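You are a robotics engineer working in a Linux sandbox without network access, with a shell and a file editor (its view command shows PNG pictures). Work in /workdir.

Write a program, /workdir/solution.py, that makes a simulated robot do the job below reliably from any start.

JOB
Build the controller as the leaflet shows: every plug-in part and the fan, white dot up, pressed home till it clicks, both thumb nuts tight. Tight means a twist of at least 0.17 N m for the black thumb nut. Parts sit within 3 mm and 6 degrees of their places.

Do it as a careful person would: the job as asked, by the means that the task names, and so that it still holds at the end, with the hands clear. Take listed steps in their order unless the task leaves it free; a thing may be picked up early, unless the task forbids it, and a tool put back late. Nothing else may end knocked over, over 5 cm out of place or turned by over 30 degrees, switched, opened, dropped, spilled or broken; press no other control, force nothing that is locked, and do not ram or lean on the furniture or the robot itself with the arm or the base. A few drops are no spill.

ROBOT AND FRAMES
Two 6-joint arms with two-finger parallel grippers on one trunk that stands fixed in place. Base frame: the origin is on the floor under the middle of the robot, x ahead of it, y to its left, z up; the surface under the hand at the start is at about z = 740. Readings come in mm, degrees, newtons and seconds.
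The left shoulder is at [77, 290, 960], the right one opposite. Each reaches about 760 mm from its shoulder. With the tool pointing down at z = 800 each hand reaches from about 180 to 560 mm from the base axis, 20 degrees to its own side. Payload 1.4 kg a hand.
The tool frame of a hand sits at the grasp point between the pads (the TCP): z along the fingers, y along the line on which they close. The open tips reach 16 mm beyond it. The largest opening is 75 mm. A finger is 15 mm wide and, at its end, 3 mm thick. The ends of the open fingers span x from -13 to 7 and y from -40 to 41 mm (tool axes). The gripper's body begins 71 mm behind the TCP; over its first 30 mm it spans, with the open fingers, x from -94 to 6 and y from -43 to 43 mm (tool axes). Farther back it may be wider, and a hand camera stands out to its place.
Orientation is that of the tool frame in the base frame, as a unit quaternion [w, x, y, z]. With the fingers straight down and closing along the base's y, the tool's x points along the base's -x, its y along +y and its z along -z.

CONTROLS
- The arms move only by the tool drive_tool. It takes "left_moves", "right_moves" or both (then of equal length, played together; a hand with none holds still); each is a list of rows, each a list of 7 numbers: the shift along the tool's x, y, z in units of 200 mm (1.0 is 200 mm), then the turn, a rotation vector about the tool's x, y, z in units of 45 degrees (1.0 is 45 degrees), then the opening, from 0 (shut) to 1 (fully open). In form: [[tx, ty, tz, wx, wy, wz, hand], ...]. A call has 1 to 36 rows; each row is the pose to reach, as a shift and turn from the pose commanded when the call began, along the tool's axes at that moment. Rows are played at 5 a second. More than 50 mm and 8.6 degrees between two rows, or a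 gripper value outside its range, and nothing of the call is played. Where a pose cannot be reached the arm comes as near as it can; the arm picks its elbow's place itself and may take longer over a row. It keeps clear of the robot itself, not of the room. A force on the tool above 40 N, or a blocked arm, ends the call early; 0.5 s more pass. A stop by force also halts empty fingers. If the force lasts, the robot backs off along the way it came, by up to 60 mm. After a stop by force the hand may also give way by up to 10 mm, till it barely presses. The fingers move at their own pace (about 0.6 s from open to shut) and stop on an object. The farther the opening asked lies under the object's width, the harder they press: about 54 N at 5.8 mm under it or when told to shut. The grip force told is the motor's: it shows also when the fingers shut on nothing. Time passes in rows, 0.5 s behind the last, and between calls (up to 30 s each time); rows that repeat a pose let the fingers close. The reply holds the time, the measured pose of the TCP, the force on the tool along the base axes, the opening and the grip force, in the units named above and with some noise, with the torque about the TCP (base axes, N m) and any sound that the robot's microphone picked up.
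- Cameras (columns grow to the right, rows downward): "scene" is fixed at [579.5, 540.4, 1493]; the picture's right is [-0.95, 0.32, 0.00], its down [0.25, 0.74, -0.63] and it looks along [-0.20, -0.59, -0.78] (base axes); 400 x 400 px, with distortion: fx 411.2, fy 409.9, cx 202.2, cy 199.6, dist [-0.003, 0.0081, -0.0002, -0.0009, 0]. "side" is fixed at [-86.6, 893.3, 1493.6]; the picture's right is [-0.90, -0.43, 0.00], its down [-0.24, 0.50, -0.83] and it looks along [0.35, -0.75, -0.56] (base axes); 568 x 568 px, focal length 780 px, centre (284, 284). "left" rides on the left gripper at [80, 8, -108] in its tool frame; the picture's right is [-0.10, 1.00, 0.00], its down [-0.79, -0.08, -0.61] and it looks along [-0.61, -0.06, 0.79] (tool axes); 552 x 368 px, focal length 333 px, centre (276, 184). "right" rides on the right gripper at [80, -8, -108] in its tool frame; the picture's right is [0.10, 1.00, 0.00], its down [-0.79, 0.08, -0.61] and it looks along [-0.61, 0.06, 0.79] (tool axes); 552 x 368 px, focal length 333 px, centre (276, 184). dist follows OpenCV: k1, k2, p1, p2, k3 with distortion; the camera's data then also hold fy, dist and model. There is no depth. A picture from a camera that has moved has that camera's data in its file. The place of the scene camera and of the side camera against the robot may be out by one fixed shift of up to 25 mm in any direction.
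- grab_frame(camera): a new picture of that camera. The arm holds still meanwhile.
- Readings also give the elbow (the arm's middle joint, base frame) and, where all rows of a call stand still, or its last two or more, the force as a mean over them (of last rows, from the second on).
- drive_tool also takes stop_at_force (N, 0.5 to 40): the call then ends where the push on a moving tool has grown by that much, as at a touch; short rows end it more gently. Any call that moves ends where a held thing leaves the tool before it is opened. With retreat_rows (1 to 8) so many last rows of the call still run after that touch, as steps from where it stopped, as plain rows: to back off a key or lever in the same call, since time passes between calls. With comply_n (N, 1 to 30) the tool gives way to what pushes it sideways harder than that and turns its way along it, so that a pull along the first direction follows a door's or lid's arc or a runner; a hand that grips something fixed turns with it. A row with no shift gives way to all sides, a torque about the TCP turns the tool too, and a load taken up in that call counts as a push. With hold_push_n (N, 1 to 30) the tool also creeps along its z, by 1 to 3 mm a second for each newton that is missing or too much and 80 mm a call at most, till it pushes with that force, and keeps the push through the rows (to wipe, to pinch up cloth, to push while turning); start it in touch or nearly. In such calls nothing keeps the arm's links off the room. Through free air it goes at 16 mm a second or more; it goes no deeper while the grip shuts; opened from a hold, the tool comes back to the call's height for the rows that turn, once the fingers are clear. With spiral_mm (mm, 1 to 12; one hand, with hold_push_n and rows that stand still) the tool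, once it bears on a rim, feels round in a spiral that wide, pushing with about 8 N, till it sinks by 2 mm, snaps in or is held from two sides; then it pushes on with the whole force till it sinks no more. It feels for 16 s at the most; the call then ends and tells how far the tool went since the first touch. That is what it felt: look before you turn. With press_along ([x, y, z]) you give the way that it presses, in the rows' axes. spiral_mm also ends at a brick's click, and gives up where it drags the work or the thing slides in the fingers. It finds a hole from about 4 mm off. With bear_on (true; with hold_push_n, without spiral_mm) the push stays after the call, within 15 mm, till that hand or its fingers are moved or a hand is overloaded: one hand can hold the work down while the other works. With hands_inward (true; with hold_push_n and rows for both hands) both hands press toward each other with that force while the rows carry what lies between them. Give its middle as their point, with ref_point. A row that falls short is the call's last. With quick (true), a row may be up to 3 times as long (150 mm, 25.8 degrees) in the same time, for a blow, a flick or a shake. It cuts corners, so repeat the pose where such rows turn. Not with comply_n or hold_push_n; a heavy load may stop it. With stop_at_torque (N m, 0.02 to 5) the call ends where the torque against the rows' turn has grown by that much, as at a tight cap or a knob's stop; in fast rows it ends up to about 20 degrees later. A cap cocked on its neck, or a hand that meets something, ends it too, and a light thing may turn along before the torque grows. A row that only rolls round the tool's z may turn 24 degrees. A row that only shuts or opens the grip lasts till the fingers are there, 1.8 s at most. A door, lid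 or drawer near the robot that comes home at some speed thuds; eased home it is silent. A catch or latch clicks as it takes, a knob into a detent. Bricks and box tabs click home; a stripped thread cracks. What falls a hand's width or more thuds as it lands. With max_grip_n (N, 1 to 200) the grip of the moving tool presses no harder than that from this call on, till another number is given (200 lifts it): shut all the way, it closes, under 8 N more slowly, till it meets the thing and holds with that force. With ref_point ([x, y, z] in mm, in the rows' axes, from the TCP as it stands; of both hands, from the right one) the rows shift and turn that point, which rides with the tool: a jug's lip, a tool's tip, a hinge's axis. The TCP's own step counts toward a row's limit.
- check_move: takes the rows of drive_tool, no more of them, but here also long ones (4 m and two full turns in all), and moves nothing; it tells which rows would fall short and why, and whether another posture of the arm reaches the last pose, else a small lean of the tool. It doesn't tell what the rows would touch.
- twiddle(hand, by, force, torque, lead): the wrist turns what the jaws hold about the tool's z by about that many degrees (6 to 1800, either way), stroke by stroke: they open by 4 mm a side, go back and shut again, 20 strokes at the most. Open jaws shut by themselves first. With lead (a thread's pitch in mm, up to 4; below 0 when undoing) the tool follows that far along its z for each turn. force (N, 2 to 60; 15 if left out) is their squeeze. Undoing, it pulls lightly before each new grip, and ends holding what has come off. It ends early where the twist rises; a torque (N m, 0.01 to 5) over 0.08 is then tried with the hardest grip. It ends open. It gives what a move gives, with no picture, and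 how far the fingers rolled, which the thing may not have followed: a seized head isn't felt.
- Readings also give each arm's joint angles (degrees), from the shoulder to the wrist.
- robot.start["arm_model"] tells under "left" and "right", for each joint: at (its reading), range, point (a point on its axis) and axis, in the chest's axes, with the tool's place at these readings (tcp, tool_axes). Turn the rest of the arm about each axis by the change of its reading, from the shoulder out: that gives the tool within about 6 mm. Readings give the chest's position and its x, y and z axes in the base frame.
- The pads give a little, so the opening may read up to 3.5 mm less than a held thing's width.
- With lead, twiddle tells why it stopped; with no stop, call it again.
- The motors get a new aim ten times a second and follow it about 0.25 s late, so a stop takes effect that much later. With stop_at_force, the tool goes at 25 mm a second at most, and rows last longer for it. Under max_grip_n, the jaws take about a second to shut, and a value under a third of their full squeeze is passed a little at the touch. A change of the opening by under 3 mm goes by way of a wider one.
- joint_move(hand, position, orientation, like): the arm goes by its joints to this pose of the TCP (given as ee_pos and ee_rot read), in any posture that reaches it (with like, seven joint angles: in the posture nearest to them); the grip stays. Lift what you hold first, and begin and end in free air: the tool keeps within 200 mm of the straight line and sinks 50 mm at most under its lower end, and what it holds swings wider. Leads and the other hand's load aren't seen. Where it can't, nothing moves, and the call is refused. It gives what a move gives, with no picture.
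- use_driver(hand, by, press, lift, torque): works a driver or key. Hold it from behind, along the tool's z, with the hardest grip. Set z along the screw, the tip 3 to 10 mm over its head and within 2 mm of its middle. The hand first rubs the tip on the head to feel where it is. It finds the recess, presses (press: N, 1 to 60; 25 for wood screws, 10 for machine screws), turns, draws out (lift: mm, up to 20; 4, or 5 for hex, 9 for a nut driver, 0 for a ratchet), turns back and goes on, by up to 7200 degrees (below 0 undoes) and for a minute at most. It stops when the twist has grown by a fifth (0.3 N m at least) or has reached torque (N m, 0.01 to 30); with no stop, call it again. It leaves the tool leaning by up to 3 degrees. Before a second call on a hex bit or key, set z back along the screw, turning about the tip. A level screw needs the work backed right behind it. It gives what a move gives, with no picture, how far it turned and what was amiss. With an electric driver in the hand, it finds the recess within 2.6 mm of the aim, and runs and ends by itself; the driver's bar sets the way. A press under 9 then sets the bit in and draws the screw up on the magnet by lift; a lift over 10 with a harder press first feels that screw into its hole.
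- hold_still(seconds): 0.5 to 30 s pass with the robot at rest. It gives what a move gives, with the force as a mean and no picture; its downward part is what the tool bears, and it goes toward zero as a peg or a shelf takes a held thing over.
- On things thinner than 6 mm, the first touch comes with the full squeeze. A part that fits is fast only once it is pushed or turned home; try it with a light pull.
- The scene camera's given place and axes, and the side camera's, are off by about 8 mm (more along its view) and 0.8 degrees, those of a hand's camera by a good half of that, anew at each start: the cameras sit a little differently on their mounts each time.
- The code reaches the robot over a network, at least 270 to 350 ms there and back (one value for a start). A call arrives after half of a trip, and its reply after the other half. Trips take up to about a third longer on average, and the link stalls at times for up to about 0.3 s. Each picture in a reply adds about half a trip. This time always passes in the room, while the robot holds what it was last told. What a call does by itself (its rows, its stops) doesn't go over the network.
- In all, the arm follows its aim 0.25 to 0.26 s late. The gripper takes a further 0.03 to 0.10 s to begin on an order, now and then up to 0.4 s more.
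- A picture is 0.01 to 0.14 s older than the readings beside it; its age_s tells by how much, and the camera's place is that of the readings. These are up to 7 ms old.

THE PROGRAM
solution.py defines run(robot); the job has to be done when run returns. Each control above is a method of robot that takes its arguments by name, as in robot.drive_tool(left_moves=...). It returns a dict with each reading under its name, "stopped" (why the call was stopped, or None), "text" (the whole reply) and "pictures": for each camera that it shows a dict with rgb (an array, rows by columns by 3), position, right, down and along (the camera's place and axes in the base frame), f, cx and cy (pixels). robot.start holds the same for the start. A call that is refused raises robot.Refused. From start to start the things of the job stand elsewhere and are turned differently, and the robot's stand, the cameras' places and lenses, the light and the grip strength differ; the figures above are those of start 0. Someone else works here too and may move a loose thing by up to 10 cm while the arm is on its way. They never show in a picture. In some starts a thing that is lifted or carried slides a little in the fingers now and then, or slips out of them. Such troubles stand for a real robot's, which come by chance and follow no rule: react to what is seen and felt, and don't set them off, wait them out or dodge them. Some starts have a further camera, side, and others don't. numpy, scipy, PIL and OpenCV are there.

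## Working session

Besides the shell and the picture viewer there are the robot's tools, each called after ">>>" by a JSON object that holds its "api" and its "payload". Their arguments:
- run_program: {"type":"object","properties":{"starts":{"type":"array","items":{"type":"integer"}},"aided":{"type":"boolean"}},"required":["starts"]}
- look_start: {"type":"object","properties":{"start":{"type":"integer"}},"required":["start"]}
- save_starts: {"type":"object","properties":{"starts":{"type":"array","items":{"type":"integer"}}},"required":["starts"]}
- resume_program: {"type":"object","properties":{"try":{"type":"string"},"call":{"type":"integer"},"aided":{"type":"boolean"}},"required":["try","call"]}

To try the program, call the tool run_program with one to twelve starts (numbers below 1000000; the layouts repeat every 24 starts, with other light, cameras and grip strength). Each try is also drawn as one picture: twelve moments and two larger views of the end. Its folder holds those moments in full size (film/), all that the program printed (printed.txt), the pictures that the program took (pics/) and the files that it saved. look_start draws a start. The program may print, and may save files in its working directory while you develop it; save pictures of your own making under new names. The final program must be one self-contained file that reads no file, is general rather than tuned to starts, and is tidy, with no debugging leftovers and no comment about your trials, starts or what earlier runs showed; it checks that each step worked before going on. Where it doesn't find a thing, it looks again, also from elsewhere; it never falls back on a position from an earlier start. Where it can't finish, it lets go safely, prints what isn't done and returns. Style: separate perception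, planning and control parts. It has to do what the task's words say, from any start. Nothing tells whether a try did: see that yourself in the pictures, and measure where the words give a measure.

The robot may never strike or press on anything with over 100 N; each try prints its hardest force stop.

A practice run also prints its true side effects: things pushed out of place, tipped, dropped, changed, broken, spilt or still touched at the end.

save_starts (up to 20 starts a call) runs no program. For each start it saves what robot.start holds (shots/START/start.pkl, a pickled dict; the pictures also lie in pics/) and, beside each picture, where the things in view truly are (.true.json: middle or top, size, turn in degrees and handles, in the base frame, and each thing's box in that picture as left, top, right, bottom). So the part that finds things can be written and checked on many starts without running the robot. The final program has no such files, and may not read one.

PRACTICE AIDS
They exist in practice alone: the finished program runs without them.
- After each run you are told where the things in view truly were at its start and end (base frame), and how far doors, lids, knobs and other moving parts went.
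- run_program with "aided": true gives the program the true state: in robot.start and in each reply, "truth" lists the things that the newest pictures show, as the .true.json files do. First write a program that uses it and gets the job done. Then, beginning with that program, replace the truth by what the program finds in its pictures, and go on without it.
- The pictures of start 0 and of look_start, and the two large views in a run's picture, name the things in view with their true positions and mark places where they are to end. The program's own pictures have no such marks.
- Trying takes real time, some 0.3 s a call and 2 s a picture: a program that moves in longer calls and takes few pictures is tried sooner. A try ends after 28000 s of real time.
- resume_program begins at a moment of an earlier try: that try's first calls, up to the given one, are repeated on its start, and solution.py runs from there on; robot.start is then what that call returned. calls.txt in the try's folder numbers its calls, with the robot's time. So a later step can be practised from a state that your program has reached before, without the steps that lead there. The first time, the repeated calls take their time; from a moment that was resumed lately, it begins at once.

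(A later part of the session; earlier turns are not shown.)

>>> {"api": "run_program", "payload": {"starts": [84,85,86,87,88,89,90,91,92,93,94,95], "aided": true}}

```text
start 84: the program ran to its end; ended at 1388 s after 672 calls; force stops 0; side effects: none; picture: runs/029_start84/film.png
truly, at the start (base frame, mm): grey controller base middle [411.0, -73.0, 788.0], turned -90.0 degrees; green main board middle [551.0, -105.0, 768.0], turned -90.0 degrees; white spacer middle [413.0, 179.0, 771.0], turned -62.0 degrees; white spacer middle [302.0, 150.0, 762.0], turned -157.0 degrees; grey fan bridge middle [377.0, -309.0, 761.0], turned -90.0 degrees; processor module middle [304.0, 266.0, 749.0], turned -171.0 degrees; purple driver module middle [315.0, -24.0, 750.0], turned -158.0 degrees; purple driver module middle [351.0, 193.0, 759.0], turned 71.0 degrees; purple driver module middle [310.0, 127.0, 748.0], turned 174.0 degrees; yellow relay middle [582.0, 206.0, 760.0], turned 43.0 degrees; red fuse middle [631.0, 197.0, 750.0], turned -107.0 degrees; orange terminal middle [275.0, -140.0, 751.0], turned 29.0 degrees; orange terminal middle [425.0, 145.0, 760.0], turned 12.0 degrees; black thumb nut middle [285.0, -223.0, 747.0], turned -38.0 degrees; black thumb nut middle [440.0, -257.0, 756.0], turned 61.0 degrees; black fan middle [464.0, -314.0, 759.0], turned 123.0 degrees
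truly, at the end (base frame, mm): grey controller base middle [411.0, -73.0, 788.0], turned -90.0 degrees; green main board middle [411.0, -73.0, 776.0], turned -90.0 degrees; white spacer middle [416.0, -165.0, 789.0], turned -33.0 degrees; white spacer middle [418.0, 20.0, 789.0], turned -174.0 degrees; grey fan bridge middle [417.0, -72.0, 816.0], turned -91.0 degrees; processor module middle [445.0, -29.0, 777.0], turned -90.0 degrees; purple driver module middle [379.0, -43.0, 778.0], turned 89.0 degrees; purple driver module middle [379.0, -7.0, 778.0], turned 90.0 degrees; purple driver module middle [379.0, -79.0, 778.0], turned 89.0 degrees; yellow relay middle [446.0, -125.0, 779.0], turned 90.0 degrees; orange terminal middle [374.0, -153.0, 779.0], turned 90.0 degrees; orange terminal middle [375.0, -117.0, 779.0], turned 90.0 degrees; black thumb nut middle [418.0, 19.0, 822.0], turned 30.0 degrees; black thumb nut middle [416.0, -165.0, 822.0], turned 163.0 degrees; black fan middle [417.0, -72.0, 825.0], turned 180.0 degrees; green cloth middle [558.0, 332.0, 759.0], its own corners [[596.0, 390.0, 741.0], [658.0, 354.0, 743.0], [492.0, 309.0, 741.0], [527.0, 402.0, 743.0]], 23% lying open
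The controller is built.

start 85: the program ran to its end; ended at 1527 s after 717 calls; force stops 0; side effects: none; picture: runs/029_start85/film.png
truly, at the start (base frame, mm): grey controller base middle [361.0, -73.0, 788.0], turned -90.0 degrees; green main board middle [501.0, -105.0, 768.0], turned -90.0 degrees; white spacer middle [270.0, 240.0, 762.0], turned 67.0 degrees; white spacer middle [366.0, 191.0, 771.0], turned 27.0 degrees; grey fan bridge middle [327.0, -309.0, 761.0], turned -90.0 degrees; processor module middle [300.0, 122.0, 758.0], turned -17.0 degrees; purple driver module middle [369.0, 90.0, 759.0], turned 178.0 degrees; purple driver module middle [236.0, 89.0, 750.0], turned -73.0 degrees; purple driver module middle [560.0, 210.0, 759.0], turned -63.0 degrees; yellow relay middle [459.0, 153.0, 760.0], turned 63.0 degrees; red fuse middle [556.0, 168.0, 759.0], turned -58.0 degrees; orange terminal middle [305.0, 260.0, 751.0], turned -66.0 degrees; orange terminal middle [256.0, -44.0, 751.0], turned 84.0 degrees; black thumb nut middle [461.0, -363.0, 756.0], turned 57.0 degrees; black thumb nut middle [416.0, -233.0, 756.0], turned 86.0 degrees; black fan middle [240.0, -213.0, 750.0], turned -148.0 degrees
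truly, at the end (base frame, mm): grey controller base middle [362.0, -72.0, 788.0], turned -91.0 degrees; green main board middle [362.0, -72.0, 776.0], turned -90.0 degrees; white spacer middle [368.0, -165.0, 789.0], turned 80.0 degrees; white spacer middle [369.0, 20.0, 789.0], turned -28.0 degrees; grey fan bridge middle [369.0, -72.0, 816.0], turned 89.0 degrees; processor module middle [397.0, -28.0, 777.0], turned -91.0 degrees; purple driver module middle [331.0, -41.0, 778.0], turned -90.0 degrees; purple driver module middle [331.0, -5.0, 778.0], turned -91.0 degrees; purple driver module middle [330.0, -77.0, 778.0], turned -90.0 degrees; yellow relay middle [398.0, -124.0, 779.0], turned -90.0 degrees; red fuse middle [364.0, -126.0, 778.0], turned -91.0 degrees; orange terminal middle [326.0, -115.0, 779.0], turned -91.0 degrees; orange terminal middle [326.0, -152.0, 779.0], turned 90.0 degrees; black thumb nut middle [369.0, 20.0, 822.0], turned 80.0 degrees; black thumb nut middle [367.0, -164.0, 822.0], turned 141.0 degrees; black fan middle [369.0, -72.0, 825.0], turned -90.0 degrees
Trying again: a thing has slipped out of the fingers.
Trying again: a thing has slipped out of the fingers.
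The controller is built.

start 86: the program ran to its end; ended at 1290 s after 601 calls; force stops 0; side effects: none; picture: runs/029_start86/film.png
truly, at the start (base frame, mm): grey controller base middle [411.0, -73.0, 788.0], turned -90.0 degrees; green main board middle [551.0, -105.0, 768.0], turned -90.0 degrees; white spacer middle [341.0, 102.0, 771.0], turned -168.0 degrees; white spacer middle [423.0, 77.0, 771.0], turned 88.0 degrees; grey fan bridge middle [377.0, -309.0, 761.0], turned -90.0 degrees; processor module middle [602.0, 190.0, 758.0], turned -72.0 degrees; purple driver module middle [386.0, 192.0, 759.0], turned 90.0 degrees; purple driver module middle [285.0, -81.0, 750.0], turned -170.0 degrees; purple driver module middle [317.0, 275.0, 750.0], turned -155.0 degrees; yellow relay middle [655.0, 195.0, 751.0], turned 143.0 degrees; red fuse middle [275.0, 221.0, 750.0], turned 10.0 degrees; orange terminal middle [413.0, 114.0, 760.0], turned 85.0 degrees; orange terminal middle [488.0, 139.0, 760.0], turned -93.0 degrees; black thumb nut middle [511.0, -250.0, 756.0], turned 87.0 degrees; black thumb nut middle [461.0, -225.0, 756.0], turned 158.0 degrees; black fan middle [291.0, -256.0, 750.0], turned 84.0 degrees
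truly, at the end (base frame, mm): grey controller base middle [411.0, -73.0, 788.0], turned -90.0 degrees; green main board middle [411.0, -73.0, 776.0], turned -90.0 degrees; white spacer middle [418.0, 19.0, 789.0], turned 85.0 degrees; white spacer middle [417.0, -165.0, 789.0], turned 41.0 degrees; grey fan bridge middle [417.0, -73.0, 816.0], turned -90.0 degrees; processor module middle [445.0, -30.0, 777.0], turned -90.0 degrees; purple driver module middle [379.0, -7.0, 778.0], turned 90.0 degrees; purple driver module middle [379.0, -43.0, 778.0], turned -90.0 degrees; purple driver module middle [379.0, -79.0, 778.0], turned 90.0 degrees; yellow relay middle [447.0, -126.0, 780.0], turned 90.0 degrees; red fuse middle [413.0, -127.0, 778.0], turned -91.0 degrees; orange terminal middle [375.0, -153.0, 779.0], turned 90.0 degrees; orange terminal middle [375.0, -117.0, 779.0], turned -90.0 degrees; black thumb nut middle [417.0, -165.0, 822.0], turned 87.0 degrees; black thumb nut middle [418.0, 19.0, 822.0], turned -60.0 degrees; black fan middle [417.0, -73.0, 825.0], turned 180.0 degrees
The controller is built.

start 87: the program ran to its end; ended at 1631 s after 746 calls; force stops 0; side effects: none; picture: runs/029_start87/film.png
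truly, at the start (base frame, mm): grey controller base middle [361.0, -73.0, 788.0], turned -90.0 degrees; green main board middle [501.0, -105.0, 768.0], turned -90.0 degrees; white spacer middle [266.0, -4.0, 762.0], turned 72.0 degrees; white spacer middle [542.0, 210.0, 771.0], turned -151.0 degrees; grey fan bridge middle [327.0, -309.0, 761.0], turned -90.0 degrees; processor module middle [614.0, 230.0, 749.0], turned 82.0 degrees; purple driver module middle [214.0, 91.0, 750.0], turned -138.0 degrees; purple driver module middle [269.0, 69.0, 750.0], turned -4.0 degrees; purple driver module middle [545.0, 163.0, 759.0], turned 25.0 degrees; yellow relay middle [330.0, 153.0, 760.0], turned -180.0 degrees; red fuse middle [364.0, 159.0, 759.0], turned -89.0 degrees; orange terminal middle [309.0, 189.0, 760.0], turned -29.0 degrees; orange terminal middle [331.0, 291.0, 751.0], turned 100.0 degrees; black thumb nut middle [396.0, -292.0, 756.0], turned 77.0 degrees; black thumb nut middle [414.0, -240.0, 756.0], turned 118.0 degrees; black fan middle [249.0, -262.0, 750.0], turned 126.0 degrees
truly, at the end (base frame, mm): grey controller base middle [359.0, -72.0, 788.0], turned -91.0 degrees; green main board middle [359.0, -72.0, 776.0], turned -91.0 degrees; white spacer middle [364.0, -165.0, 789.0], turned 117.0 degrees; white spacer middle [367.0, 20.0, 789.0], turned -9.0 degrees; grey fan bridge middle [366.0, -73.0, 816.0], turned 89.0 degrees; processor module middle [394.0, -28.0, 777.0], turned -92.0 degrees; purple driver module middle [327.0, -77.0, 778.0], turned 89.0 degrees; purple driver module middle [328.0, -5.0, 778.0], turned -91.0 degrees; purple driver module middle [327.0, -41.0, 778.0], turned -91.0 degrees; yellow relay middle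 [394.0, -124.0, 779.0], turned -91.0 degrees; red fuse middle [360.0, -126.0, 778.0], turned -91.0 degrees; orange terminal middle [322.0, -115.0, 779.0], turned -91.0 degrees; orange terminal middle [322.0, -152.0, 779.0], turned 89.0 degrees; black thumb nut middle [367.0, 20.0, 822.0], turned -175.0 degrees; black thumb nut middle [364.0, -164.0, 822.0], turned -175.0 degrees; black fan middle [366.0, -73.0, 825.0], turned -91.0 degrees
Trying again: a thing has slipped out of the fingers.
Trying again: a thing has slipped out of the fingers.
The controller is built.

start 88: the program ran to its end; ended at 1369 s after 645 calls; force stops 0; side effects: none; picture: runs/029_start88/film.png
truly, at the start (base frame, mm): grey controller base middle [411.0, -73.0, 788.0], turned -90.0 degrees; green main board middle [551.0, -105.0, 768.0], turned -90.0 degrees; white spacer middle [272.0, 130.0, 762.0], turned -65.0 degrees; white spacer middle [317.0, 68.0, 762.0], turned -105.0 degrees; grey fan bridge middle [377.0, -309.0, 761.0], turned -90.0 degrees; processor module middle [692.0, 187.0, 749.0], turned -44.0 degrees; purple driver module middle [370.0, 205.0, 759.0], turned -173.0 degrees; purple driver module middle [290.0, 186.0, 750.0], turned 88.0 degrees; purple driver module middle [420.0, 174.0, 759.0], turned -163.0 degrees; yellow relay middle [471.0, -205.0, 760.0], turned 95.0 degrees; red fuse middle [421.0, 245.0, 750.0], turned 67.0 degrees; orange terminal middle [336.0, 186.0, 760.0], turned -60.0 degrees; orange terminal middle [265.0, 74.0, 751.0], turned -29.0 degrees; black thumb nut middle [301.0, -127.0, 747.0], turned 149.0 degrees; black thumb nut middle [461.0, -362.0, 756.0], turned -113.0 degrees; black fan middle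 [291.0, -208.0, 750.0], turned 50.0 degrees
truly, at the end (base frame, mm): grey controller base middle [413.0, -72.0, 788.0], turned -91.0 degrees; green main board middle [413.0, -73.0, 776.0], turned -91.0 degrees; white spacer middle [420.0, 19.0, 789.0], turned -113.0 degrees; white spacer middle [417.0, -164.0, 789.0], turned -140.0 degrees; grey fan bridge middle [419.0, -72.0, 816.0], turned -91.0 degrees; processor module middle [448.0, -29.0, 777.0], turned -91.0 degrees; purple driver module middle [381.0, -42.0, 778.0], turned 89.0 degrees; purple driver module middle [382.0, -6.0, 778.0], turned 90.0 degrees; purple driver module middle [381.0, -78.0, 778.0], turned 89.0 degrees; yellow relay middle [448.0, -125.0, 779.0], turned 89.0 degrees; red fuse middle [414.0, -127.0, 778.0], turned -91.0 degrees; orange terminal middle [376.0, -116.0, 779.0], turned -91.0 degrees; orange terminal middle [376.0, -152.0, 779.0], turned -91.0 degrees; black thumb nut middle [420.0, 20.0, 822.0], turned -73.0 degrees; black thumb nut middle [417.0, -164.0, 822.0], turned -162.0 degrees; black fan middle [419.0, -72.0, 825.0], turned 179.0 degrees
The controller is built.

start 89: the program ran to its end; ended at 1550 s after 802 calls; force stops 0; side effects: none; picture: runs/029_start89/film.png
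truly, at the start (base frame, mm): grey controller base middle [411.0, -123.0, 788.0], turned -90.0 degrees; green main board middle [551.0, -155.0, 768.0], turned -90.0 degrees; white spacer middle [341.0, 76.0, 771.0], turned 58.0 degrees; white spacer middle [536.0, 161.0, 771.0], turned -5.0 degrees; grey fan bridge middle [377.0, -359.0, 761.0], turned -90.0 degrees; processor module middle [570.0, 100.0, 758.0], turned -90.0 degrees; purple driver module middle [400.0, 217.0, 750.0], turned -105.0 degrees; purple driver module middle [419.0, 122.0, 759.0], turned -48.0 degrees; purple driver module middle [268.0, -99.0, 750.0], turned -165.0 degrees; yellow relay middle [388.0, 27.0, 760.0], turned -38.0 degrees; red fuse middle [299.0, 70.0, 750.0], turned 140.0 degrees; orange terminal middle [420.0, 80.0, 760.0], turned -120.0 degrees; orange terminal middle [336.0, 144.0, 760.0], turned 60.0 degrees; black thumb nut middle [282.0, -234.0, 747.0], turned -68.0 degrees; black thumb nut middle [485.0, -293.0, 756.0], turned 108.0 degrees; black fan middle [459.0, -378.0, 759.0], turned 19.0 degrees
truly, at the end (base frame, mm): grey controller base middle [411.0, -124.0, 788.0], turned -90.0 degrees; green main board middle [411.0, -123.0, 776.0], turned -90.0 degrees; white spacer middle [417.0, -32.0, 789.0], turned 102.0 degrees; white spacer middle [417.0, -215.0, 789.0], turned 6.0 degrees; grey fan bridge middle [418.0, -124.0, 816.0], turned 90.0 degrees; processor module middle [446.0, -80.0, 777.0], turned -90.0 degrees; purple driver module middle [380.0, -129.0, 778.0], turned 90.0 degrees; purple driver module middle [380.0, -57.0, 778.0], turned -90.0 degrees; purple driver module middle [379.0, -93.0, 778.0], turned 90.0 degrees; yellow relay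 middle [447.0, -176.0, 779.0], turned -90.0 degrees; red fuse middle [413.0, -178.0, 778.0], turned 90.0 degrees; orange terminal middle [375.0, -168.0, 779.0], turned -90.0 degrees; orange terminal middle [375.0, -204.0, 779.0], turned 90.0 degrees; black thumb nut middle [417.0, -32.0, 822.0], turned -26.0 degrees; black thumb nut middle [417.0, -216.0, 822.0], turned 111.0 degrees; black fan middle [418.0, -124.0, 825.0], turned 90.0 degrees
The controller is built.

start 90: the program ran to its end; ended at 1717 s after 775 calls; force stops 0; side effects: none; picture: runs/029_start90/film.png
truly, at the start (base frame, mm): grey controller base middle [361.0, -73.0, 788.0], turned -90.0 degrees; green main board middle [501.0, -105.0, 768.0], turned -90.0 degrees; white spacer middle [307.0, 201.0, 771.0], turned -179.0 degrees; white spacer middle [297.0, 83.0, 771.0], turned -162.0 degrees; grey fan bridge middle [327.0, -309.0, 761.0], turned -90.0 degrees; processor module middle [628.0, 198.0, 749.0], turned -95.0 degrees; purple driver module middle [355.0, 70.0, 759.0], turned -144.0 degrees; purple driver module middle [317.0, 151.0, 759.0], turned 136.0 degrees; purple driver module middle [598.0, 51.0, 750.0], turned 5.0 degrees; yellow relay middle [556.0, 175.0, 760.0], turned 5.0 degrees; red fuse middle [209.0, -68.0, 750.0], turned 163.0 degrees; orange terminal middle [501.0, 194.0, 755.0], turned 94.0 degrees; orange terminal middle [473.0, 43.0, 760.0], turned -5.0 degrees; black thumb nut middle [397.0, -220.0, 756.0], turned -97.0 degrees; black thumb nut middle [215.0, -211.0, 747.0], turned 34.0 degrees; black fan middle [418.0, -375.0, 759.0], turned 161.0 degrees
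truly, at the end (base frame, mm): grey controller base middle [361.0, -74.0, 788.0], turned -90.0 degrees; green main board middle [361.0, -73.0, 776.0], turned -90.0 degrees; white spacer middle [367.0, -166.0, 789.0], turned -137.0 degrees; white spacer middle [367.0, 18.0, 789.0], turned 152.0 degrees; grey fan bridge middle [367.0, -74.0, 816.0], turned 90.0 degrees; processor module middle [395.0, -29.0, 777.0], turned -90.0 degrees; purple driver module middle [329.0, -43.0, 778.0], turned 90.0 degrees; purple driver module middle [329.0, -7.0, 778.0], turned 90.0 degrees; purple driver module middle [329.0, -79.0, 778.0], turned -90.0 degrees; yellow relay middle [397.0, -126.0, 779.0], turned -90.0 degrees; red fuse middle [363.0, -127.0, 778.0], turned 90.0 degrees; orange terminal middle [325.0, -153.0, 779.0], turned 90.0 degrees; orange terminal middle [325.0, -117.0, 779.0], turned -90.0 degrees; black thumb nut middle [367.0, -166.0, 822.0], turned 3.0 degrees; black thumb nut middle [367.0, 18.0, 822.0], turned -163.0 degrees; black fan middle [367.0, -74.0, 825.0], turned 180.0 degrees
The controller is built.

start 91: the program ran to its end; ended at 2123 s after 1122 calls; force stops 0; side effects: none; picture: runs/029_start91/film.png
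truly, at the start (base frame, mm): grey controller base middle [461.0, -23.0, 788.0], turned -90.0 degrees; green main board middle [601.0, -55.0, 768.0], turned -90.0 degrees; white spacer middle [366.0, 25.0, 762.0], turned 82.0 degrees; white spacer middle [459.0, 207.0, 771.0], turned 39.0 degrees; grey fan bridge middle [427.0, -259.0, 761.0], turned -90.0 degrees; processor module middle [670.0, 245.0, 756.0], turned 1.0 degrees; purple driver module middle [323.0, 109.0, 750.0], turned -177.0 degrees; purple driver module middle [320.0, -10.0, 750.0], turned 146.0 degrees; purple driver module middle [458.0, 154.0, 759.0], turned 7.0 degrees; yellow relay middle [367.0, 100.0, 751.0], turned 162.0 degrees; red fuse middle [386.0, 202.0, 759.0], turned 9.0 degrees; orange terminal middle [580.0, 261.0, 760.0], turned 80.0 degrees; orange terminal middle [363.0, 295.0, 751.0], turned 16.0 degrees; black thumb nut middle [323.0, -116.0, 747.0], turned -168.0 degrees; black thumb nut middle [635.0, -310.0, 756.0], turned 158.0 degrees; black fan middle [501.0, -201.0, 759.0], turned 120.0 degrees
truly, at the end (base frame, mm): grey controller base middle [461.0, -23.0, 788.0], turned -90.0 degrees; green main board middle [462.0, -23.0, 776.0], turned -90.0 degrees; white spacer middle [467.0, -115.0, 789.0], turned 35.0 degrees; white spacer middle [467.0, 69.0, 789.0], turned -86.0 degrees; grey fan bridge middle [467.0, -23.0, 816.0], turned -90.0 degrees; processor module middle [496.0, 21.0, 777.0], turned -90.0 degrees; purple driver module middle [430.0, 43.0, 778.0], turned 90.0 degrees; purple driver module middle [429.0, -29.0, 778.0], turned 90.0 degrees; purple driver module middle [429.0, 7.0, 778.0], turned -90.0 degrees; yellow relay middle [497.0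, -75.0, 779.0], turned 89.0 degrees; red fuse middle [463.0, -77.0, 778.0], turned -90.0 degrees; orange terminal middle [425.0, -67.0, 779.0], turned 90.0 degrees; orange terminal middle [425.0, -103.0, 779.0], turned 90.0 degrees; black thumb nut middle [468.0, 69.0, 822.0], turned -20.0 degrees; black thumb nut middle [467.0, -115.0, 822.0], turned -131.0 degrees; black fan middle [467.0, -23.0, 825.0], turned 90.0 degrees
Trying again: no processor was found.
Trying again: no processor was found.
Trying again: no processor was found.
Trying again: no processor was found.
Trying again: no processor was found.
The controller is built.

start 92: the program ran to its end; ended at 1480 s after 714 calls; force stops 0; side effects: none; picture: runs/029_start92/film.png
truly, at the start (base frame, mm): grey controller base middle [461.0, -23.0, 788.0], turned -90.0 degrees; green main board middle [601.0, -55.0, 768.0], turned -90.0 degrees; white spacer middle [450.0, 183.0, 771.0], turned 127.0 degrees; white spacer middle [526.0, 173.0, 771.0], turned -176.0 degrees; grey fan bridge middle [427.0, -259.0, 761.0], turned -90.0 degrees; processor module middle [368.0, 175.0, 749.0], turned 96.0 degrees; purple driver module middle [430.0, 284.0, 750.0], turned 48.0 degrees; purple driver module middle [663.0, 234.0, 759.0], turned 149.0 degrees; purple driver module middle [481.0, 131.0, 759.0], turned 62.0 degrees; yellow relay middle [620.0, 125.0, 761.0], turned -90.0 degrees; red fuse middle [360.0, 285.0, 750.0], turned 44.0 degrees; orange terminal middle [437.0, 115.0, 760.0], turned -67.0 degrees; orange terminal middle [533.0, 252.0, 760.0], turned -41.0 degrees; black thumb nut middle [479.0, -176.0, 756.0], turned -4.0 degrees; black thumb nut middle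 [647.0, -317.0, 756.0], turned -173.0 degrees; black fan middle [513.0, -300.0, 759.0], turned -118.0 degrees
truly, at the end (base frame, mm): grey controller base middle [464.0, -22.0, 788.0], turned -91.0 degrees; green main board middle [464.0, -22.0, 776.0], turned -91.0 degrees; white spacer middle [472.0, 70.0, 789.0], turned 67.0 degrees; white spacer middle [468.0, -115.0, 789.0], turned 91.0 degrees; grey fan bridge middle [470.0, -23.0, 816.0], turned -91.0 degrees; processor module middle [499.0, 21.0, 777.0], turned -91.0 degrees; purple driver module middle [433.0, 8.0, 778.0], turned 89.0 degrees; purple driver module middle [432.0, -28.0, 778.0], turned 89.0 degrees; purple driver module middle [434.0, 44.0, 778.0], turned -91.0 degrees; yellow relay middle [499.0, -75.0, 779.0], turned -92.0 degrees; red fuse middle [465.0, -77.0, 778.0], turned -91.0 degrees; orange terminal middle [426.0, -102.0, 779.0], turned -91.0 degrees; orange terminal middle [427.0, -65.0, 779.0], turned -91.0 degrees; black thumb nut middle [468.0, -114.0, 822.0], turned 150.0 degrees; black thumb nut middle [471.0, 70.0, 822.0], turned 11.0 degrees; black fan middle [470.0, -23.0, 825.0], turned -91.0 degrees
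Trying again: the hand did not get round the driver.
Trying again: the hand did not get round the spacer.
Trying again: the hand did not get round the spacer.
The controller is built.

start 93: the program ran to its end; ended at 1488 s after 676 calls; force stops 0; side effects: none; picture: runs/029_start93/film.png
truly, at the start (base frame, mm): grey controller base middle [411.0, -123.0, 788.0], turned -90.0 degrees; green main board middle [551.0, -155.0, 768.0], turned -90.0 degrees; white spacer middle [255.0, -91.0, 762.0], turned -51.0 degrees; white spacer middle [267.0, 46.0, 762.0], turned -18.0 degrees; grey fan bridge middle [377.0, -359.0, 761.0], turned -90.0 degrees; processor module middle [670.0, 120.0, 749.0], turned -31.0 degrees; purple driver module middle [392.0, 206.0, 750.0], turned 67.0 degrees; purple driver module middle [303.0, 65.0, 750.0], turned -78.0 degrees; purple driver module middle [573.0, 150.0, 759.0], turned -40.0 degrees; yellow relay middle [373.0, 88.0, 760.0], turned -40.0 degrees; red fuse middle [280.0, -32.0, 750.0], turned 8.0 degrees; orange terminal middle [346.0, 159.0, 760.0], turned 46.0 degrees; orange terminal middle [458.0, 102.0, 759.0], turned 3.0 degrees; black thumb nut middle [439.0, -315.0, 756.0], turned 11.0 degrees; black thumb nut middle [265.0, -266.0, 747.0], turned -65.0 degrees; black fan middle [457.0, -442.0, 759.0], turned 13.0 degrees
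truly, at the end (base frame, mm): grey controller base middle [411.0, -123.0, 788.0], turned -90.0 degrees; green main board middle [412.0, -124.0, 776.0], turned -90.0 degrees; white spacer middle [417.0, -215.0, 789.0], turned 159.0 degrees; white spacer middle [418.0, -31.0, 789.0], turned 11.0 degrees; grey fan bridge middle [418.0, -124.0, 816.0], turned 90.0 degrees; processor module middle [446.0, -80.0, 777.0], turned -90.0 degrees; purple driver module middle [380.0, -130.0, 778.0], turned -89.0 degrees; purple driver module middle [380.0, -58.0, 778.0], turned -90.0 degrees; purple driver module middle [380.0, -94.0, 778.0], turned -90.0 degrees; yellow relay middle [448.0, -176.0, 779.0], turned -90.0 degrees; red fuse middle [414.0, -178.0, 778.0], turned 90.0 degrees; orange terminal middle [376.0, -167.0, 779.0], turned 90.0 degrees; orange terminal middle [376.0, -204.0, 779.0], turned 90.0 degrees; black thumb nut middle [417.0, -215.0, 822.0], turned 45.0 degrees; black thumb nut middle [418.0, -31.0, 822.0], turned -16.0 degrees; black fan middle [418.0, -124.0, 825.0], turned -180.0 degrees
Trying again: the fingers missed the driver.
The controller is built.

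start 94: the program ran to its end; ended at 1373 s after 681 calls; force stops 0; side effects: none; picture: runs/029_start94/film.png
truly, at the start (base frame, mm): grey controller base middle [411.0, -123.0, 788.0], turned -90.0 degrees; green main board middle [551.0, -155.0, 768.0], turned -90.0 degrees; white spacer middle [628.0, 100.0, 762.0], turned -121.0 degrees; white spacer middle [483.0, 55.0, 771.0], turned 9.0 degrees; grey fan bridge middle [377.0, -359.0, 761.0], turned -90.0 degrees; processor module middle [423.0, 116.0, 758.0], turned -88.0 degrees; purple driver module middle [315.0, 79.0, 750.0], turned 174.0 degrees; purple driver module middle [285.0, -18.0, 750.0], turned 83.0 degrees; purple driver module middle [361.0, 97.0, 759.0], turned -118.0 degrees; yellow relay middle [372.0, 25.0, 760.0], turned 90.0 degrees; red fuse middle [533.0, -7.0, 759.0], turned -9.0 degrees; orange terminal middle [324.0, 24.0, 751.0], turned -128.0 degrees; orange terminal middle [297.0, -129.0, 751.0], turned -116.0 degrees; black thumb nut middle [467.0, -296.0, 756.0], turned -133.0 degrees; black thumb nut middle [452.0, -439.0, 756.0], turned 51.0 degrees; black fan middle [311.0, -303.0, 755.0], turned 110.0 degrees
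truly, at the end (base frame, mm): grey controller base middle [411.0, -123.0, 788.0], turned -90.0 degrees; green main board middle [412.0, -123.0, 776.0], turned -90.0 degrees; white spacer middle [417.0, -32.0, 789.0], turned -167.0 degrees; white spacer middle [418.0, -215.0, 789.0], turned 44.0 degrees; grey fan bridge middle [418.0, -124.0, 816.0], turned 90.0 degrees; processor module middle [446.0, -79.0, 777.0], turned -90.0 degrees; purple driver module middle [380.0, -129.0, 778.0], turned -90.0 degrees; purple driver module middle [380.0, -93.0, 778.0], turned 90.0 degrees; purple driver module middle [380.0, -57.0, 778.0], turned -90.0 degrees; yellow relay middle [448.0, -175.0, 779.0], turned 90.0 degrees; red fuse middle [414.0, -177.0, 778.0], turned 90.0 degrees; orange terminal middle [376.0, -167.0, 779.0], turned -90.0 degrees; orange terminal middle [376.0, -203.0, 779.0], turned -90.0 degrees; black thumb nut middle [417.0, -31.0, 822.0], turned 38.0 degrees; black thumb nut middle [417.0, -215.0, 822.0], turned 64.0 degrees; black fan middle [418.0, -124.0, 825.0], turned 0.0 degrees
The controller is built.

start 95: the program ran to its end; ended at 1364 s after 632 calls; force stops 0; side effects: none; picture: runs/029_start95/film.png
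truly, at the start (base frame, mm): grey controller base middle [461.0, -23.0, 788.0], turned -90.0 degrees; green main board middle [601.0, -55.0, 768.0], turned -90.0 degrees; white spacer middle [654.0, 239.0, 771.0], turned -135.0 degrees; white spacer middle [526.0, 147.0, 771.0], turned 166.0 degrees; grey fan bridge middle [427.0, -259.0, 761.0], turned -90.0 degrees; processor module middle [380.0, 171.0, 756.0], turned -2.0 degrees; purple driver module middle [435.0, 260.0, 759.0], turned -17.0 degrees; purple driver module middle [321.0, 142.0, 750.0], turned 107.0 degrees; purple driver module middle [537.0, 228.0, 759.0], turned 96.0 degrees; yellow relay middle [311.0, 255.0, 751.0], turned -116.0 degrees; red fuse middle [421.0, 340.0, 750.0], turned 174.0 degrees; orange terminal middle [450.0, 204.0, 760.0], turned -8.0 degrees; orange terminal middle [365.0, 264.0, 751.0], turned 140.0 degrees; black thumb nut middle [335.0, -148.0, 747.0], turned 114.0 degrees; black thumb nut middle [617.0, -306.0, 756.0], turned 96.0 degrees; black fan middle [525.0, -295.0, 759.0], turned 162.0 degrees
truly, at the end (base frame, mm): grey controller base middle [458.0, -22.0, 788.0], turned -92.0 degrees; green main board middle [458.0, -23.0, 776.0], turned -92.0 degrees; white spacer middle [468.0, 70.0, 789.0], turned 161.0 degrees; white spacer middle [461.0, -114.0, 789.0], turned 145.0 degrees; grey fan bridge middle [464.0, -22.0, 816.0], turned -92.0 degrees; processor module middle [494.0, 20.0, 777.0], turned -92.0 degrees; purple driver module middle [428.0, 9.0, 778.0], turned -92.0 degrees; purple driver module middle [426.0, -27.0, 778.0], turned 88.0 degrees; purple driver module middle [429.0, 45.0, 778.0], turned 88.0 degrees; yellow relay middle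 [492.0, -76.0, 779.0], turned -92.0 degrees; orange terminal middle [419.0, -101.0, 779.0], turned -92.0 degrees; orange terminal middle [421.0, -65.0, 779.0], turned 88.0 degrees; black thumb nut middle [468.0, 70.0, 822.0], turned -149.0 degrees; black thumb nut middle [461.0, -114.0, 822.0], turned 171.0 degrees; black fan middle [464.0, -22.0, 825.0], turned 178.0 degrees
Trying again: the processor is no longer there.
The controller is built.
```

```bash
cd /workdir/runs; for s in 84 95; do grep -A14 "== fuse" 029_start$s/log.txt | grep "left at\|push25" | cut -c1-220; done; grep -h END 029_*/log.txt; echo; sed -n '/== processor/,/== driver/p' 029_start91/log.txt | grep -v "look#" | cut -c1-190 | head -90
```

```text
    push25 c228 [-0.6  2.1 -2. ] y0.4 F[-3  2  4] Tz0.0 w17.7  5 (left hand): it sank and bears again, or is held from two sides [-1.1, -0.9, -5.6] heard: snap
   left at [-0.3  0.  -0.8 -0.  -0.3 -0. ] True  [err [ 5.  -9.3 -0.1] y-3 t0/2]
    push25 c216 [ 0.4 -0.2 -3. ] y0.0 F[-2  1  3] Tz-0.06 w4.8  5 (left hand): it sank and bears again, or is held from two sides [-0.4, 1.1, -5.9] heard: snap
   left at [ 0.2 -0.3 -0.4 -0.2  0.3  1.1] True  [err [ 0.4 -6.8  0.5] y-0 t1/0]
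END c672 t1388 cpu98
END c717 t1526 cpu159
END c601 t1290 cpu89
END c746 t1630 cpu186
END c645 t1369 cpu90
END c802 t1550 cpu100
END c775 t1716 cpu161
END c1122 t2123 cpu183
END c714 t1480 cpu164
END c676 t1488 cpu124
END c681 t1373 cpu94
END c632 t1364 cpu108

== processor c63 t133 cpu30
   identify processor [668. 238. 757.] -> [661. 245. 759.] merit 0.73 tilt 32
   identify processor [661. 245. 759.] -> [667. 244. 758.] merit 0.87 tilt 22
  SEARCH processor
   identify processor [678. 236. 758.] -> [662. 246. 758.] merit 0.69 tilt 34
   identify processor [662. 246. 758.] -> [664. 244. 760.] merit 0.61 tilt 20
  search -> False
PRINT Trying again: no processor was found.
== processor c137 t262 cpu46
  SEARCH processor
   identify processor [672. 236. 763.] -> [661. 247. 758.] merit 0.66 tilt 35
   identify processor [661. 247. 758.] -> [666. 244. 759.] merit 0.79 tilt 22
  search -> False
PRINT Trying again: no processor was found.
== processor c198 t358 cpu58
  SEARCH processor
   identify processor [678. 236. 758.] -> [661. 247. 759.] merit 0.69 tilt 31
   identify processor [661. 247. 759.] -> [668. 242. 758.] merit 0.83 tilt 22
  search -> False
PRINT Trying again: no processor was found.
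== processor c260 t454 cpu69
  SEARCH processor
   identify processor [677. 237. 758.] -> [660. 246. 759.] merit 0.74 tilt 32
   identify processor [660. 246. 759.] -> [660. 242. 759.] merit 0.57 tilt 35
  search -> False
PRINT Trying again: no processor was found.
== processor c321 t550 cpu80
  SEARCH processor
   identify processor [678. 237. 758.] -> [660. 247. 760.] merit 0.76 tilt 31
   identify processor [660. 247. 760.] -> [664. 247. 763.] merit 0.51 tilt 15
  search -> False
PRINT Trying again: no processor was found.
== processor c382 t646 cpu91
  SEARCH processor
   identify processor [678. 237. 758.] -> [671. 236. 755.] merit 1.30 tilt 23
  enter processor [671. 235. 754.] m1.30  [err [  0.1 -10.2  -1.9] y3 t23/24]
  search -> True
  pick c440 left final=False w17.6 at[662. 234. 776.] lean32 q[ 6. 71. 42. 35. 95.  7.] grasp[-16.5   0.   25.4] open8 risk3.7 to[420. 350. 740.] tilt0
   close w20.6
   shut w20.6 off [-2.2  0.5 -2.5]  [err [-1.1 -9.1 -1. ] y1 t23/24]
    push4 c456 [-336.5  -73.2  -29.7] y-28.2 F[0 0 3] Tz-0.02 w20.6  
== processor c459 t765 cpu106
   identify processor [422. 354. 747.] -> [424. 355. 749.] merit 1.52 tilt 1
  enter processor [424. 355. 749.] m1.52  [err [-0.1 -3.  -0.2] y-1 t0/0]
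  pick c463 left final=True w17.6 at[423. 354. 769.] lean15 q[-10.  34. 111.  25. 100.  49.] grasp[-1.2  0.  28.6] open8 risk1.2
   close w16.8
   shut w16.8 off [ 0.1  0.4 -0.1]  [err [-0.2 -3.4 -0.3] y-1 t0/0]
    push25 c486 [-1.2 -0.8 -1.9] y0.3 F[2 0 7] Tz0.01 w16.8  5 (left hand): it sank and bears again, or is held from two sides [1.7, -0.4, -6.3] heard: snap
   left at [-0.2 -0.5  0.1 -0.6  0.1  0.2] True  [err [-5.1 -4.4 -0.2] y-2 t1/0]
== driver c490 t811 cpu109
```

View /workdir/runs/029_start91/film.png

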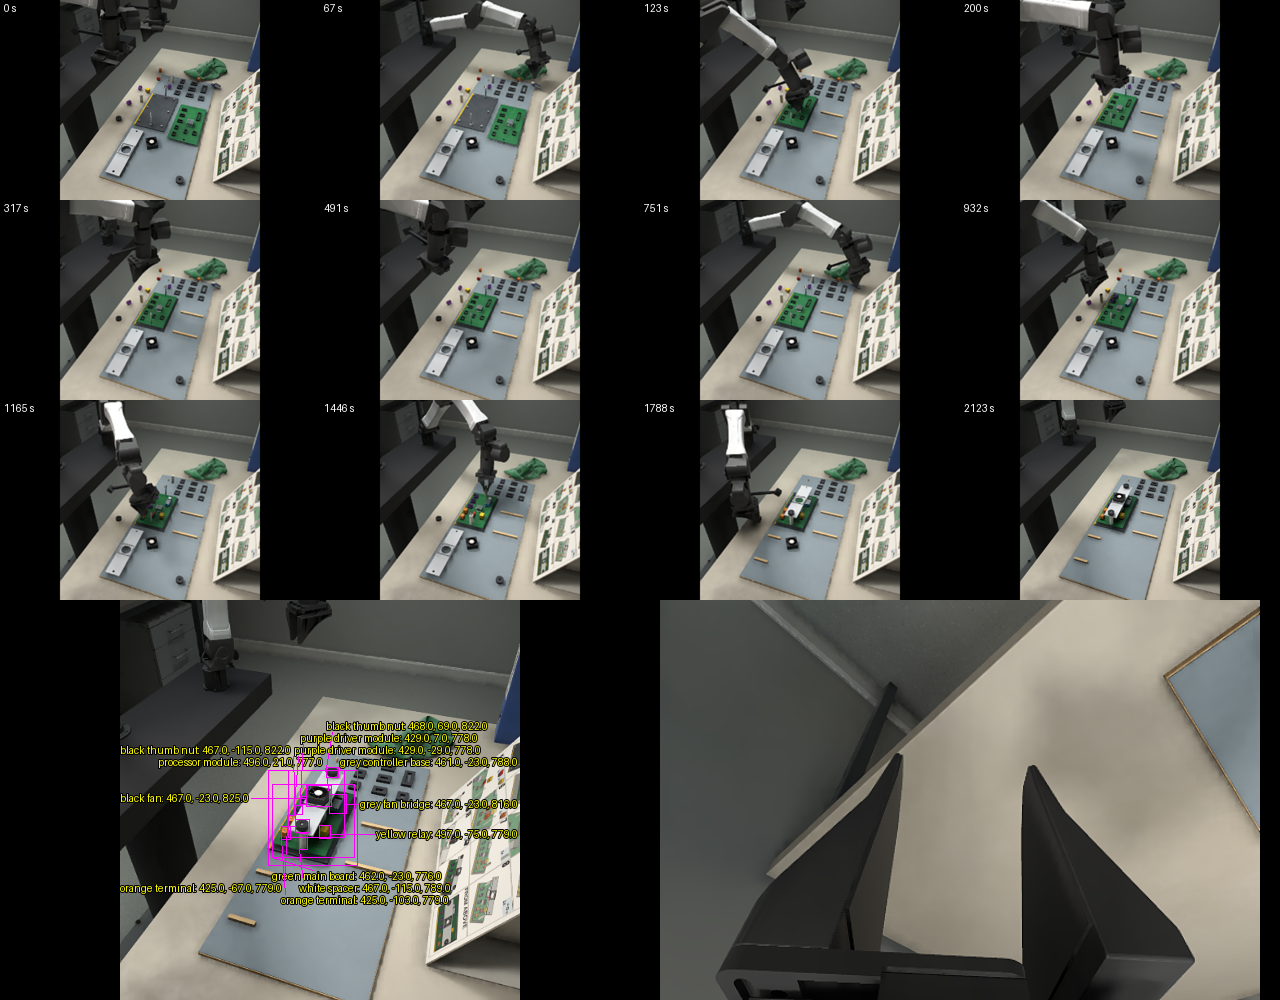

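```bash
cd /workdir/dev; cat src/45_search.py; grep -n "look#\|identify" /workdir/runs/029_start91/log.txt | sed -n '14,30p' | cut -c1-150; grep -n -B4 "merit 1.30 tilt 23" /workdir/runs/029_start91/log.txt | cut -c1-150;  grep -n "enter proc" /workdir/runs/029_start91/log.txt
```

```text
# ======================================================================================================================
# Perception: searching pictures for a shape
# ======================================================================================================================

# For each colour: its hue, how far the hue may be off, and the saturation from which a pixel counts.
TINTS = {GREEN: (135, 45, 0.25), YELLOW: (55, 13, 0.55), ORANGE: (30, 14, 0.5), RED: (2, 18, 0.45), PURPLE: (-78, 38, 0.25),
         BLUE: (-143, 24, 0.33)}


def likeness(picture, stuff):
    """How much each pixel looks like the stuff, from -1 to 1."""
    if stuff not in picture.likenesses:
        light = np.log(picture.smooth + 10)
        warm, lime = (light @ np.array([[1, 0], [-0.5, 0.866], [-0.5, -0.866]], np.float32)).transpose(2, 0, 1)
        saturation = np.hypot(warm, lime)
        if stuff in TINTS:
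            hue, play, least = TINTS[stuff]
            like = np.minimum((saturation - least) / (0.35 * least), (play - np.abs(wrap(np.arctan2(lime, warm) / RAD - hue))) / 4)
        else:
            grey = light.mean(2)
            coarse = cv2.medianBlur(cv2.resize(grey * picture.free, None, fx=0.25, fy=0.25, interpolation=cv2.INTER_AREA), 5)
            around = cv2.morphologyEx(coarse, cv2.MORPH_CLOSE, cv2.getStructuringElement(cv2.MORPH_ELLIPSE, (31, 31)))
            dark = (cv2.resize(around, grey.shape[::-1]) - grey - 0.62) / 0.25
            like = np.minimum(-dark if stuff == WHITE else dark, (0.45 - saturation) / 0.15)
        picture.likenesses[stuff] = np.clip(like, -1, 1).astype(np.float32)
    return picture.likenesses[stuff]


class TopView:
    """A grid of square cells over the part of the table that some pictures show. They are redrawn into it as seen from above."""

    def __init__(self, pictures, cell, middle=(525, 0), reach=(355, 560)):
        self.pictures, self.cell = pictures, cell
        axes = [np.arange(at - half, at + half, cell) for at, half in zip(middle, reach)]
        self.xy = np.stack(np.meshgrid(*axes, indexing='ij'), -1).astype(np.float32)
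        x, y, w, h = cv2.boundingRect(np.any([self.pixels(picture, TABLE_TOP)[1] for picture in pictures], 0).astype(np.uint8))
        self.xy = self.xy[y:y + max(h, 3), x:x + max(w, 3)].copy()
        self.allowed = np.ones(self.xy.shape[:2], bool)

    def pixels(self, picture, height):
        """Where the picture shows each cell at that height (a number or a map), and whether it does."""
        points = np.dstack([self.xy, np.broadcast_to(np.float32(height), self.xy.shape[:2])])
        to_camera = inv(picture.camera).astype(np.float32)
        points = cv2.transform(points, to_camera[:3])
        pixels = points[..., :2] * (picture.f / np.maximum(points[..., 2:], 1)) + picture.centre.astype(np.float32)
        shown = cv2.remap(picture.free, pixels, None, cv2.INTER_LINEAR, borderValue=0) > 0.99
        return pixels, shown & (points[..., 2] > 60)

    def mean(self, maps, height):
        """The mean of the pictures' maps in each cell; it is drawn toward 0 where few pictures show the cell."""
        total, count = 0.0, 0.3
        for picture, values in zip(self.pictures, maps):
            pixels, shown = self.pixels(picture, height)
            total, count = total + shown * sample(values, pixels), count + shown
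        return (total / count).astype(np.float32)

    def peaks(self, score, apart, count):
        """The allowed cells with the highest peaks of the score above 0, some way apart."""
        score, found = score * (self.allowed & (score >= cv2.dilate(score, np.ones((3, 3))))), []
        while len(found) < count and score.max() > 0:
            i, j = np.unravel_index(score.argmax(), score.shape)
            found.append((i, j))
            cv2.circle(score, (int(j), int(i)), int(apart / self.cell), 0, -1)
        return found


@functools.lru_cache(None)
def top_edges(shape, tilt, spacing):
    """The edges of a tilted shape that show from above: points, outward directions, and the stuffs inside and outside."""
    half, distance = int(shape.radius / spacing * 4) + 8, 3000
    picture = Picture(dict(rgb=np.zeros((2 * half, 2 * half, 3)), f=distance / spacing * 4, cx=half, cy=half,
                           right=(1, 0, 0), down=(0, -1, 0), along=(0, 0, -1), position=(0, 0, distance)))
    T = resting(shape, ry(tilt), 0, 0, 0)
    outline = Outline(picture, shape, inv(picture.camera) @ T, spacing=4, margin=2)
    normal = outline.locate(inv(picture.camera) @ T)[2]
    return apply(T, outline.points), np.arctan2(-normal[:, 1], normal[:, 0]) / RAD, outline.inside, outline.outside


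def sweep(view, shape, ground, tilt=0, yaws=(0, 360), count=1):
    """Tries a shape in every cell and turn against the edges in the pictures. Returns the best (score, pose)."""
    points, directions, insides, outsides = top_edges(shape, tilt, max(shape.radius / 14, 1.5 * view.cell))
    levels = (np.round(points[:, 2] / (3 * view.cell)) * 3 * view.cell).tolist()
    contrasts = list(map(tuple, CONTRAST[insides, outsides].tolist()))
    pad = int(shape.radius / view.cell) + 2
    lights = [np.log(cv2.GaussianBlur(picture.rgb, (0, 0), 0.5 * view.cell) + 10) for picture in view.pictures]

    @functools.lru_cache(None)
    def falls(level):
        found = []
        for picture, light in zip(view.pictures, lights):
            pixels, shown = view.pixels(picture, ground + level)
            shown = cv2.erode(shown.astype(np.uint8), np.ones((3, 3)))
            x, y, w, h = cv2.boundingRect(shown)
            if w:
                part = np.s_[y:y + h, x:x + w]
                top = sample(light, pixels[part])
                found.append((part, shown[part], *[-cv2.Sobel(top, -1, k, 1 - k) / 4 for k in (0, 1)]))
        return found

    @functools.lru_cache(None)
    def response(level, contrast, direction):
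        total, seen = np.zeros((2,) + view.xy.shape[:2], np.float32)
        for part, shown, along_x, along_y in falls(level):
            fall = cv2.addWeighted(along_x, np.cos(direction * RAD), along_y, np.sin(direction * RAD), 0)
            fall = cv2.transform(fall, np.array([contrast])) if any(contrast) else cv2.transform(np.abs(fall), np.full((1, 3), 1 / 3))
            total[part] += shown * (np.clip(fall / 0.25, -0.2, 1) - 0.3)
            seen[part] += shown
        return cv2.copyMakeBorder(total / (seen + 0.3), pad, pad, pad, pad, cv2.BORDER_CONSTANT)

    rows, columns = view.xy.shape[:2]
    best, best_yaw = np.zeros((2, rows, columns), np.float32)
    for yaw in np.arange(*yaws, 1.8 * view.cell / shape.radius / RAD):
        score = np.zeros_like(best)
        cells = np.round(points @ rz(yaw)[:2].T / view.cell).astype(int) + pad
        for (i, j), level, contrast, direction in zip(cells.tolist(), levels, contrasts, (np.round((directions + yaw) / 30) % 12 * 30).tolist()):
            score += response(level, contrast, direction)[i:i + rows, j:j + columns]
        best_yaw[score > best] = yaw
        np.maximum(best, score, out=best)
    ground = np.broadcast_to(ground, best.shape)
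    return [(best[cell] / len(points), resting(shape, rz(best_yaw[cell]) @ ry(tilt), *view.xy[cell], ground[cell]))
            for cell in view.peaks(best, shape.radius / 2, count)]


@functools.lru_cache(None)
def attitudes(kind, leaning):
    """Rotations in which a kind of thing may lie, and whether each rests on a flat side."""
    found, period = [], 360 / len(kind.symmetries)
    for tilt in (0, 15, 35, 55, 75, 90, 110, 135, 160, 180):
        for azimuth in np.arange(0, period, 90 / round(4 * np.sin(tilt * RAD))) if tilt % 180 else [0]:
            level = tilt % 90 == 0 and azimuth % 90 == 0
            if level or leaning:
                found += [(rz(yaw) @ ry(tilt) @ rz(azimuth), level) for yaw in np.arange(0, 360 if tilt % 180 else period, 10 if level else 18)]
    return [np.array(column) for column in zip(*found)]


def agreement(picture, evidence, kind, turns, point, reach=10):
    """How well the colours in a picture suit a thing at the point: a score for each turn and each shift in the picture.

    `evidence` holds the picture's likeness to each stuff. Also returns the shifts for steps along x, y and z."""
    shape, to_camera = kind.shape, inv(picture.camera)
    cell, centre = shape.radius / 15, apply(to_camera, point)
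    at, scale, half = picture.project(centre), picture.f / centre[2] * cell, 17
    cells = lambda points: (picture.project(apply(to_camera, points)) - at) / scale
    steps = np.arange(-half - reach, half + reach + 1)
    pixels = at + scale * np.stack(np.meshgrid(steps, steps), -1)
    shown = picture.shows(pixels)

    labels = np.zeros((len(turns), 2 * half + 1, 2 * half + 1), np.uint8)
    solids = sorted(shape.solids, key=lambda solid: solid.corners[:, 2].mean())
    corners = [np.round((cells((solid.corners - shape.middle) @ turns.transpose(0, 2, 1) + point) + half) * 24).astype(np.int32) for solid in solids]
    for k, from_above in enumerate(turns[:, :, 2] @ (picture.camera[:3, 3] - point) > 0):
        canvas = np.zeros((6 * half + 1,) * 2, np.uint8)
        for solid, outline in list(zip(solids, corners))[::1 if from_above else -1]:
            cv2.fillConvexPoly(canvas, cv2.convexHull(outline[k]), BLACK if solid.stuff == HOLE else solid.stuff, shift=3)
        labels[k] = canvas[::3, ::3]

    score = 0
    for stuff, values in evidence.items():
        window = np.maximum(sample(values, pixels), -0.3 if stuff == BLUE else -1) * shown * (1 if stuff == kind.colour else 0.6)
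        patches = np.lib.stride_tricks.sliding_window_view(window.astype(np.float32), labels.shape[1:]).reshape((2 * reach + 1) ** 2, -1)
        score = score + (labels == stuff).reshape(len(turns), -1).astype(np.float32) @ patches.T
    area = (labels == kind.colour).sum((1, 2)).mean()
    return score.reshape(-1, 2 * reach + 1, 2 * reach + 1) / area, cells(point + np.eye(3))


def best_attitudes(pictures, evidences, kind, point, ground, leaning):
    """The poses near the point that suit the colours in the pictures best: (score, pose, whether it rests on a flat side)."""
    shape, (turns, level) = kind.shape, attitudes(kind, leaning)
    steps = np.arange(-9, 10) * shape.radius / 15
    offsets = np.array(list(itertools.product(steps, steps, (0, 3, 6, 9))), np.float32)
    rise = (ground - point[2] - ((shape.corners - shape.middle) @ turns[:, 2].T).min(0)).astype(np.float32)
    total = np.zeros((len(turns), len(offsets)), np.float32) - 0.05 * (offsets[:, 2] > 0) - 0.04 * ~level[:, None]
    for picture, evidence in zip(pictures, evidences):
        score, shifts = agreement(picture, evidence, kind, turns, point)
        reach = score.shape[1] // 2
        column, row = (np.clip(offsets @ along + rise[:, None] * along[2] + reach + 0.5, 0, 2 * reach).astype(int) for along in shifts.T.astype(np.float32))
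        total += score[np.arange(len(turns))[:, None], row, column] / len(pictures)
    scores, places = total.max(1), point + offsets[total.argmax(1)] + rise[:, None] * UP
    found = []
    for group, count in ((level, 3), (~level, 2)):
        merit = np.where(group, scores, -np.inf)
        for _ in range(count):
            k = merit.argmax()
            if merit[k] > max(scores.max() - 0.3, -0.05):
                found.append((scores[k], pose(turns[k], places[k] - turns[k] @ shape.middle), level[k]))
            merit[np.einsum('nij,sij->ns', turns, turns[k] @ kind.symmetries[:, :3, :3]).max(1) > 1 + 2 * np.cos(35 * RAD)] = -np.inf
    return found


28:   look#13 c31 l hol83 boa81 
29:   identify processor [660. 238. 749.] -> [650. 244. 767.] merit 0.70 tilt 34
30:   look#14 c33 l hol87 ter82 
31:   identify processor [650. 244. 767.] -> [667. 239. 759.] merit 1.01 tilt 24
34:   look#15 c35 l boa93 bas66 
36:   look#16 c38 r boa89 
39:   look#17 c51 r *boa77 pro73  [err [-7.4 -3.3  0.5] y-1 t0/0]
40:   look#18 c53 r *boa78 pro78  [err [-6.3 -4.   1. ] y-1 t0/0]
45:   look#19 c63 r boa89 bas66 hol86 pro78 
48:   look#20 c66 l  
49:   look#21 c68 l hol76 
50:   identify processor [668. 238. 757.] -> [661. 245. 759.] merit 0.73 tilt 32
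51:   look#22 c70 l  
52:   identify processor [661. 245. 759.] -> [667. 244. 758.] merit 0.87 tilt 22
54:   look#23 c72 l hol88 ter97 
55:   look#24 c74 l hol95 ter87 
56:   look#25 c76 l hol94 bas70 boa87 spa33 ter81 dri80 
256-   look#195 c434 l bas91 boa93 hol98 bri81 spa55 dri86 dri90 nut96 
257-   look#196 c436 l spa37 ter78 dri70 nut95 fus85 
258-   look#197 c438 l  
259-   look#198 c440 l hol77 
260:   identify processor [678. 237. 758.] -> [671. 236. 755.] merit 1.30 tilt 23
32:  enter processor [668. 239. 759.] m1.01  [err [-2.1 -6.4  2.6] y-1 t24/24]
261:  enter processor [671. 235. 754.] m1.30  [err [  0.1 -10.2  -1.9] y3 t23/24]
273:  enter processor [424. 355. 749.] m1.52  [err [-0.1 -3.  -0.2] y-1 t0/0]
```

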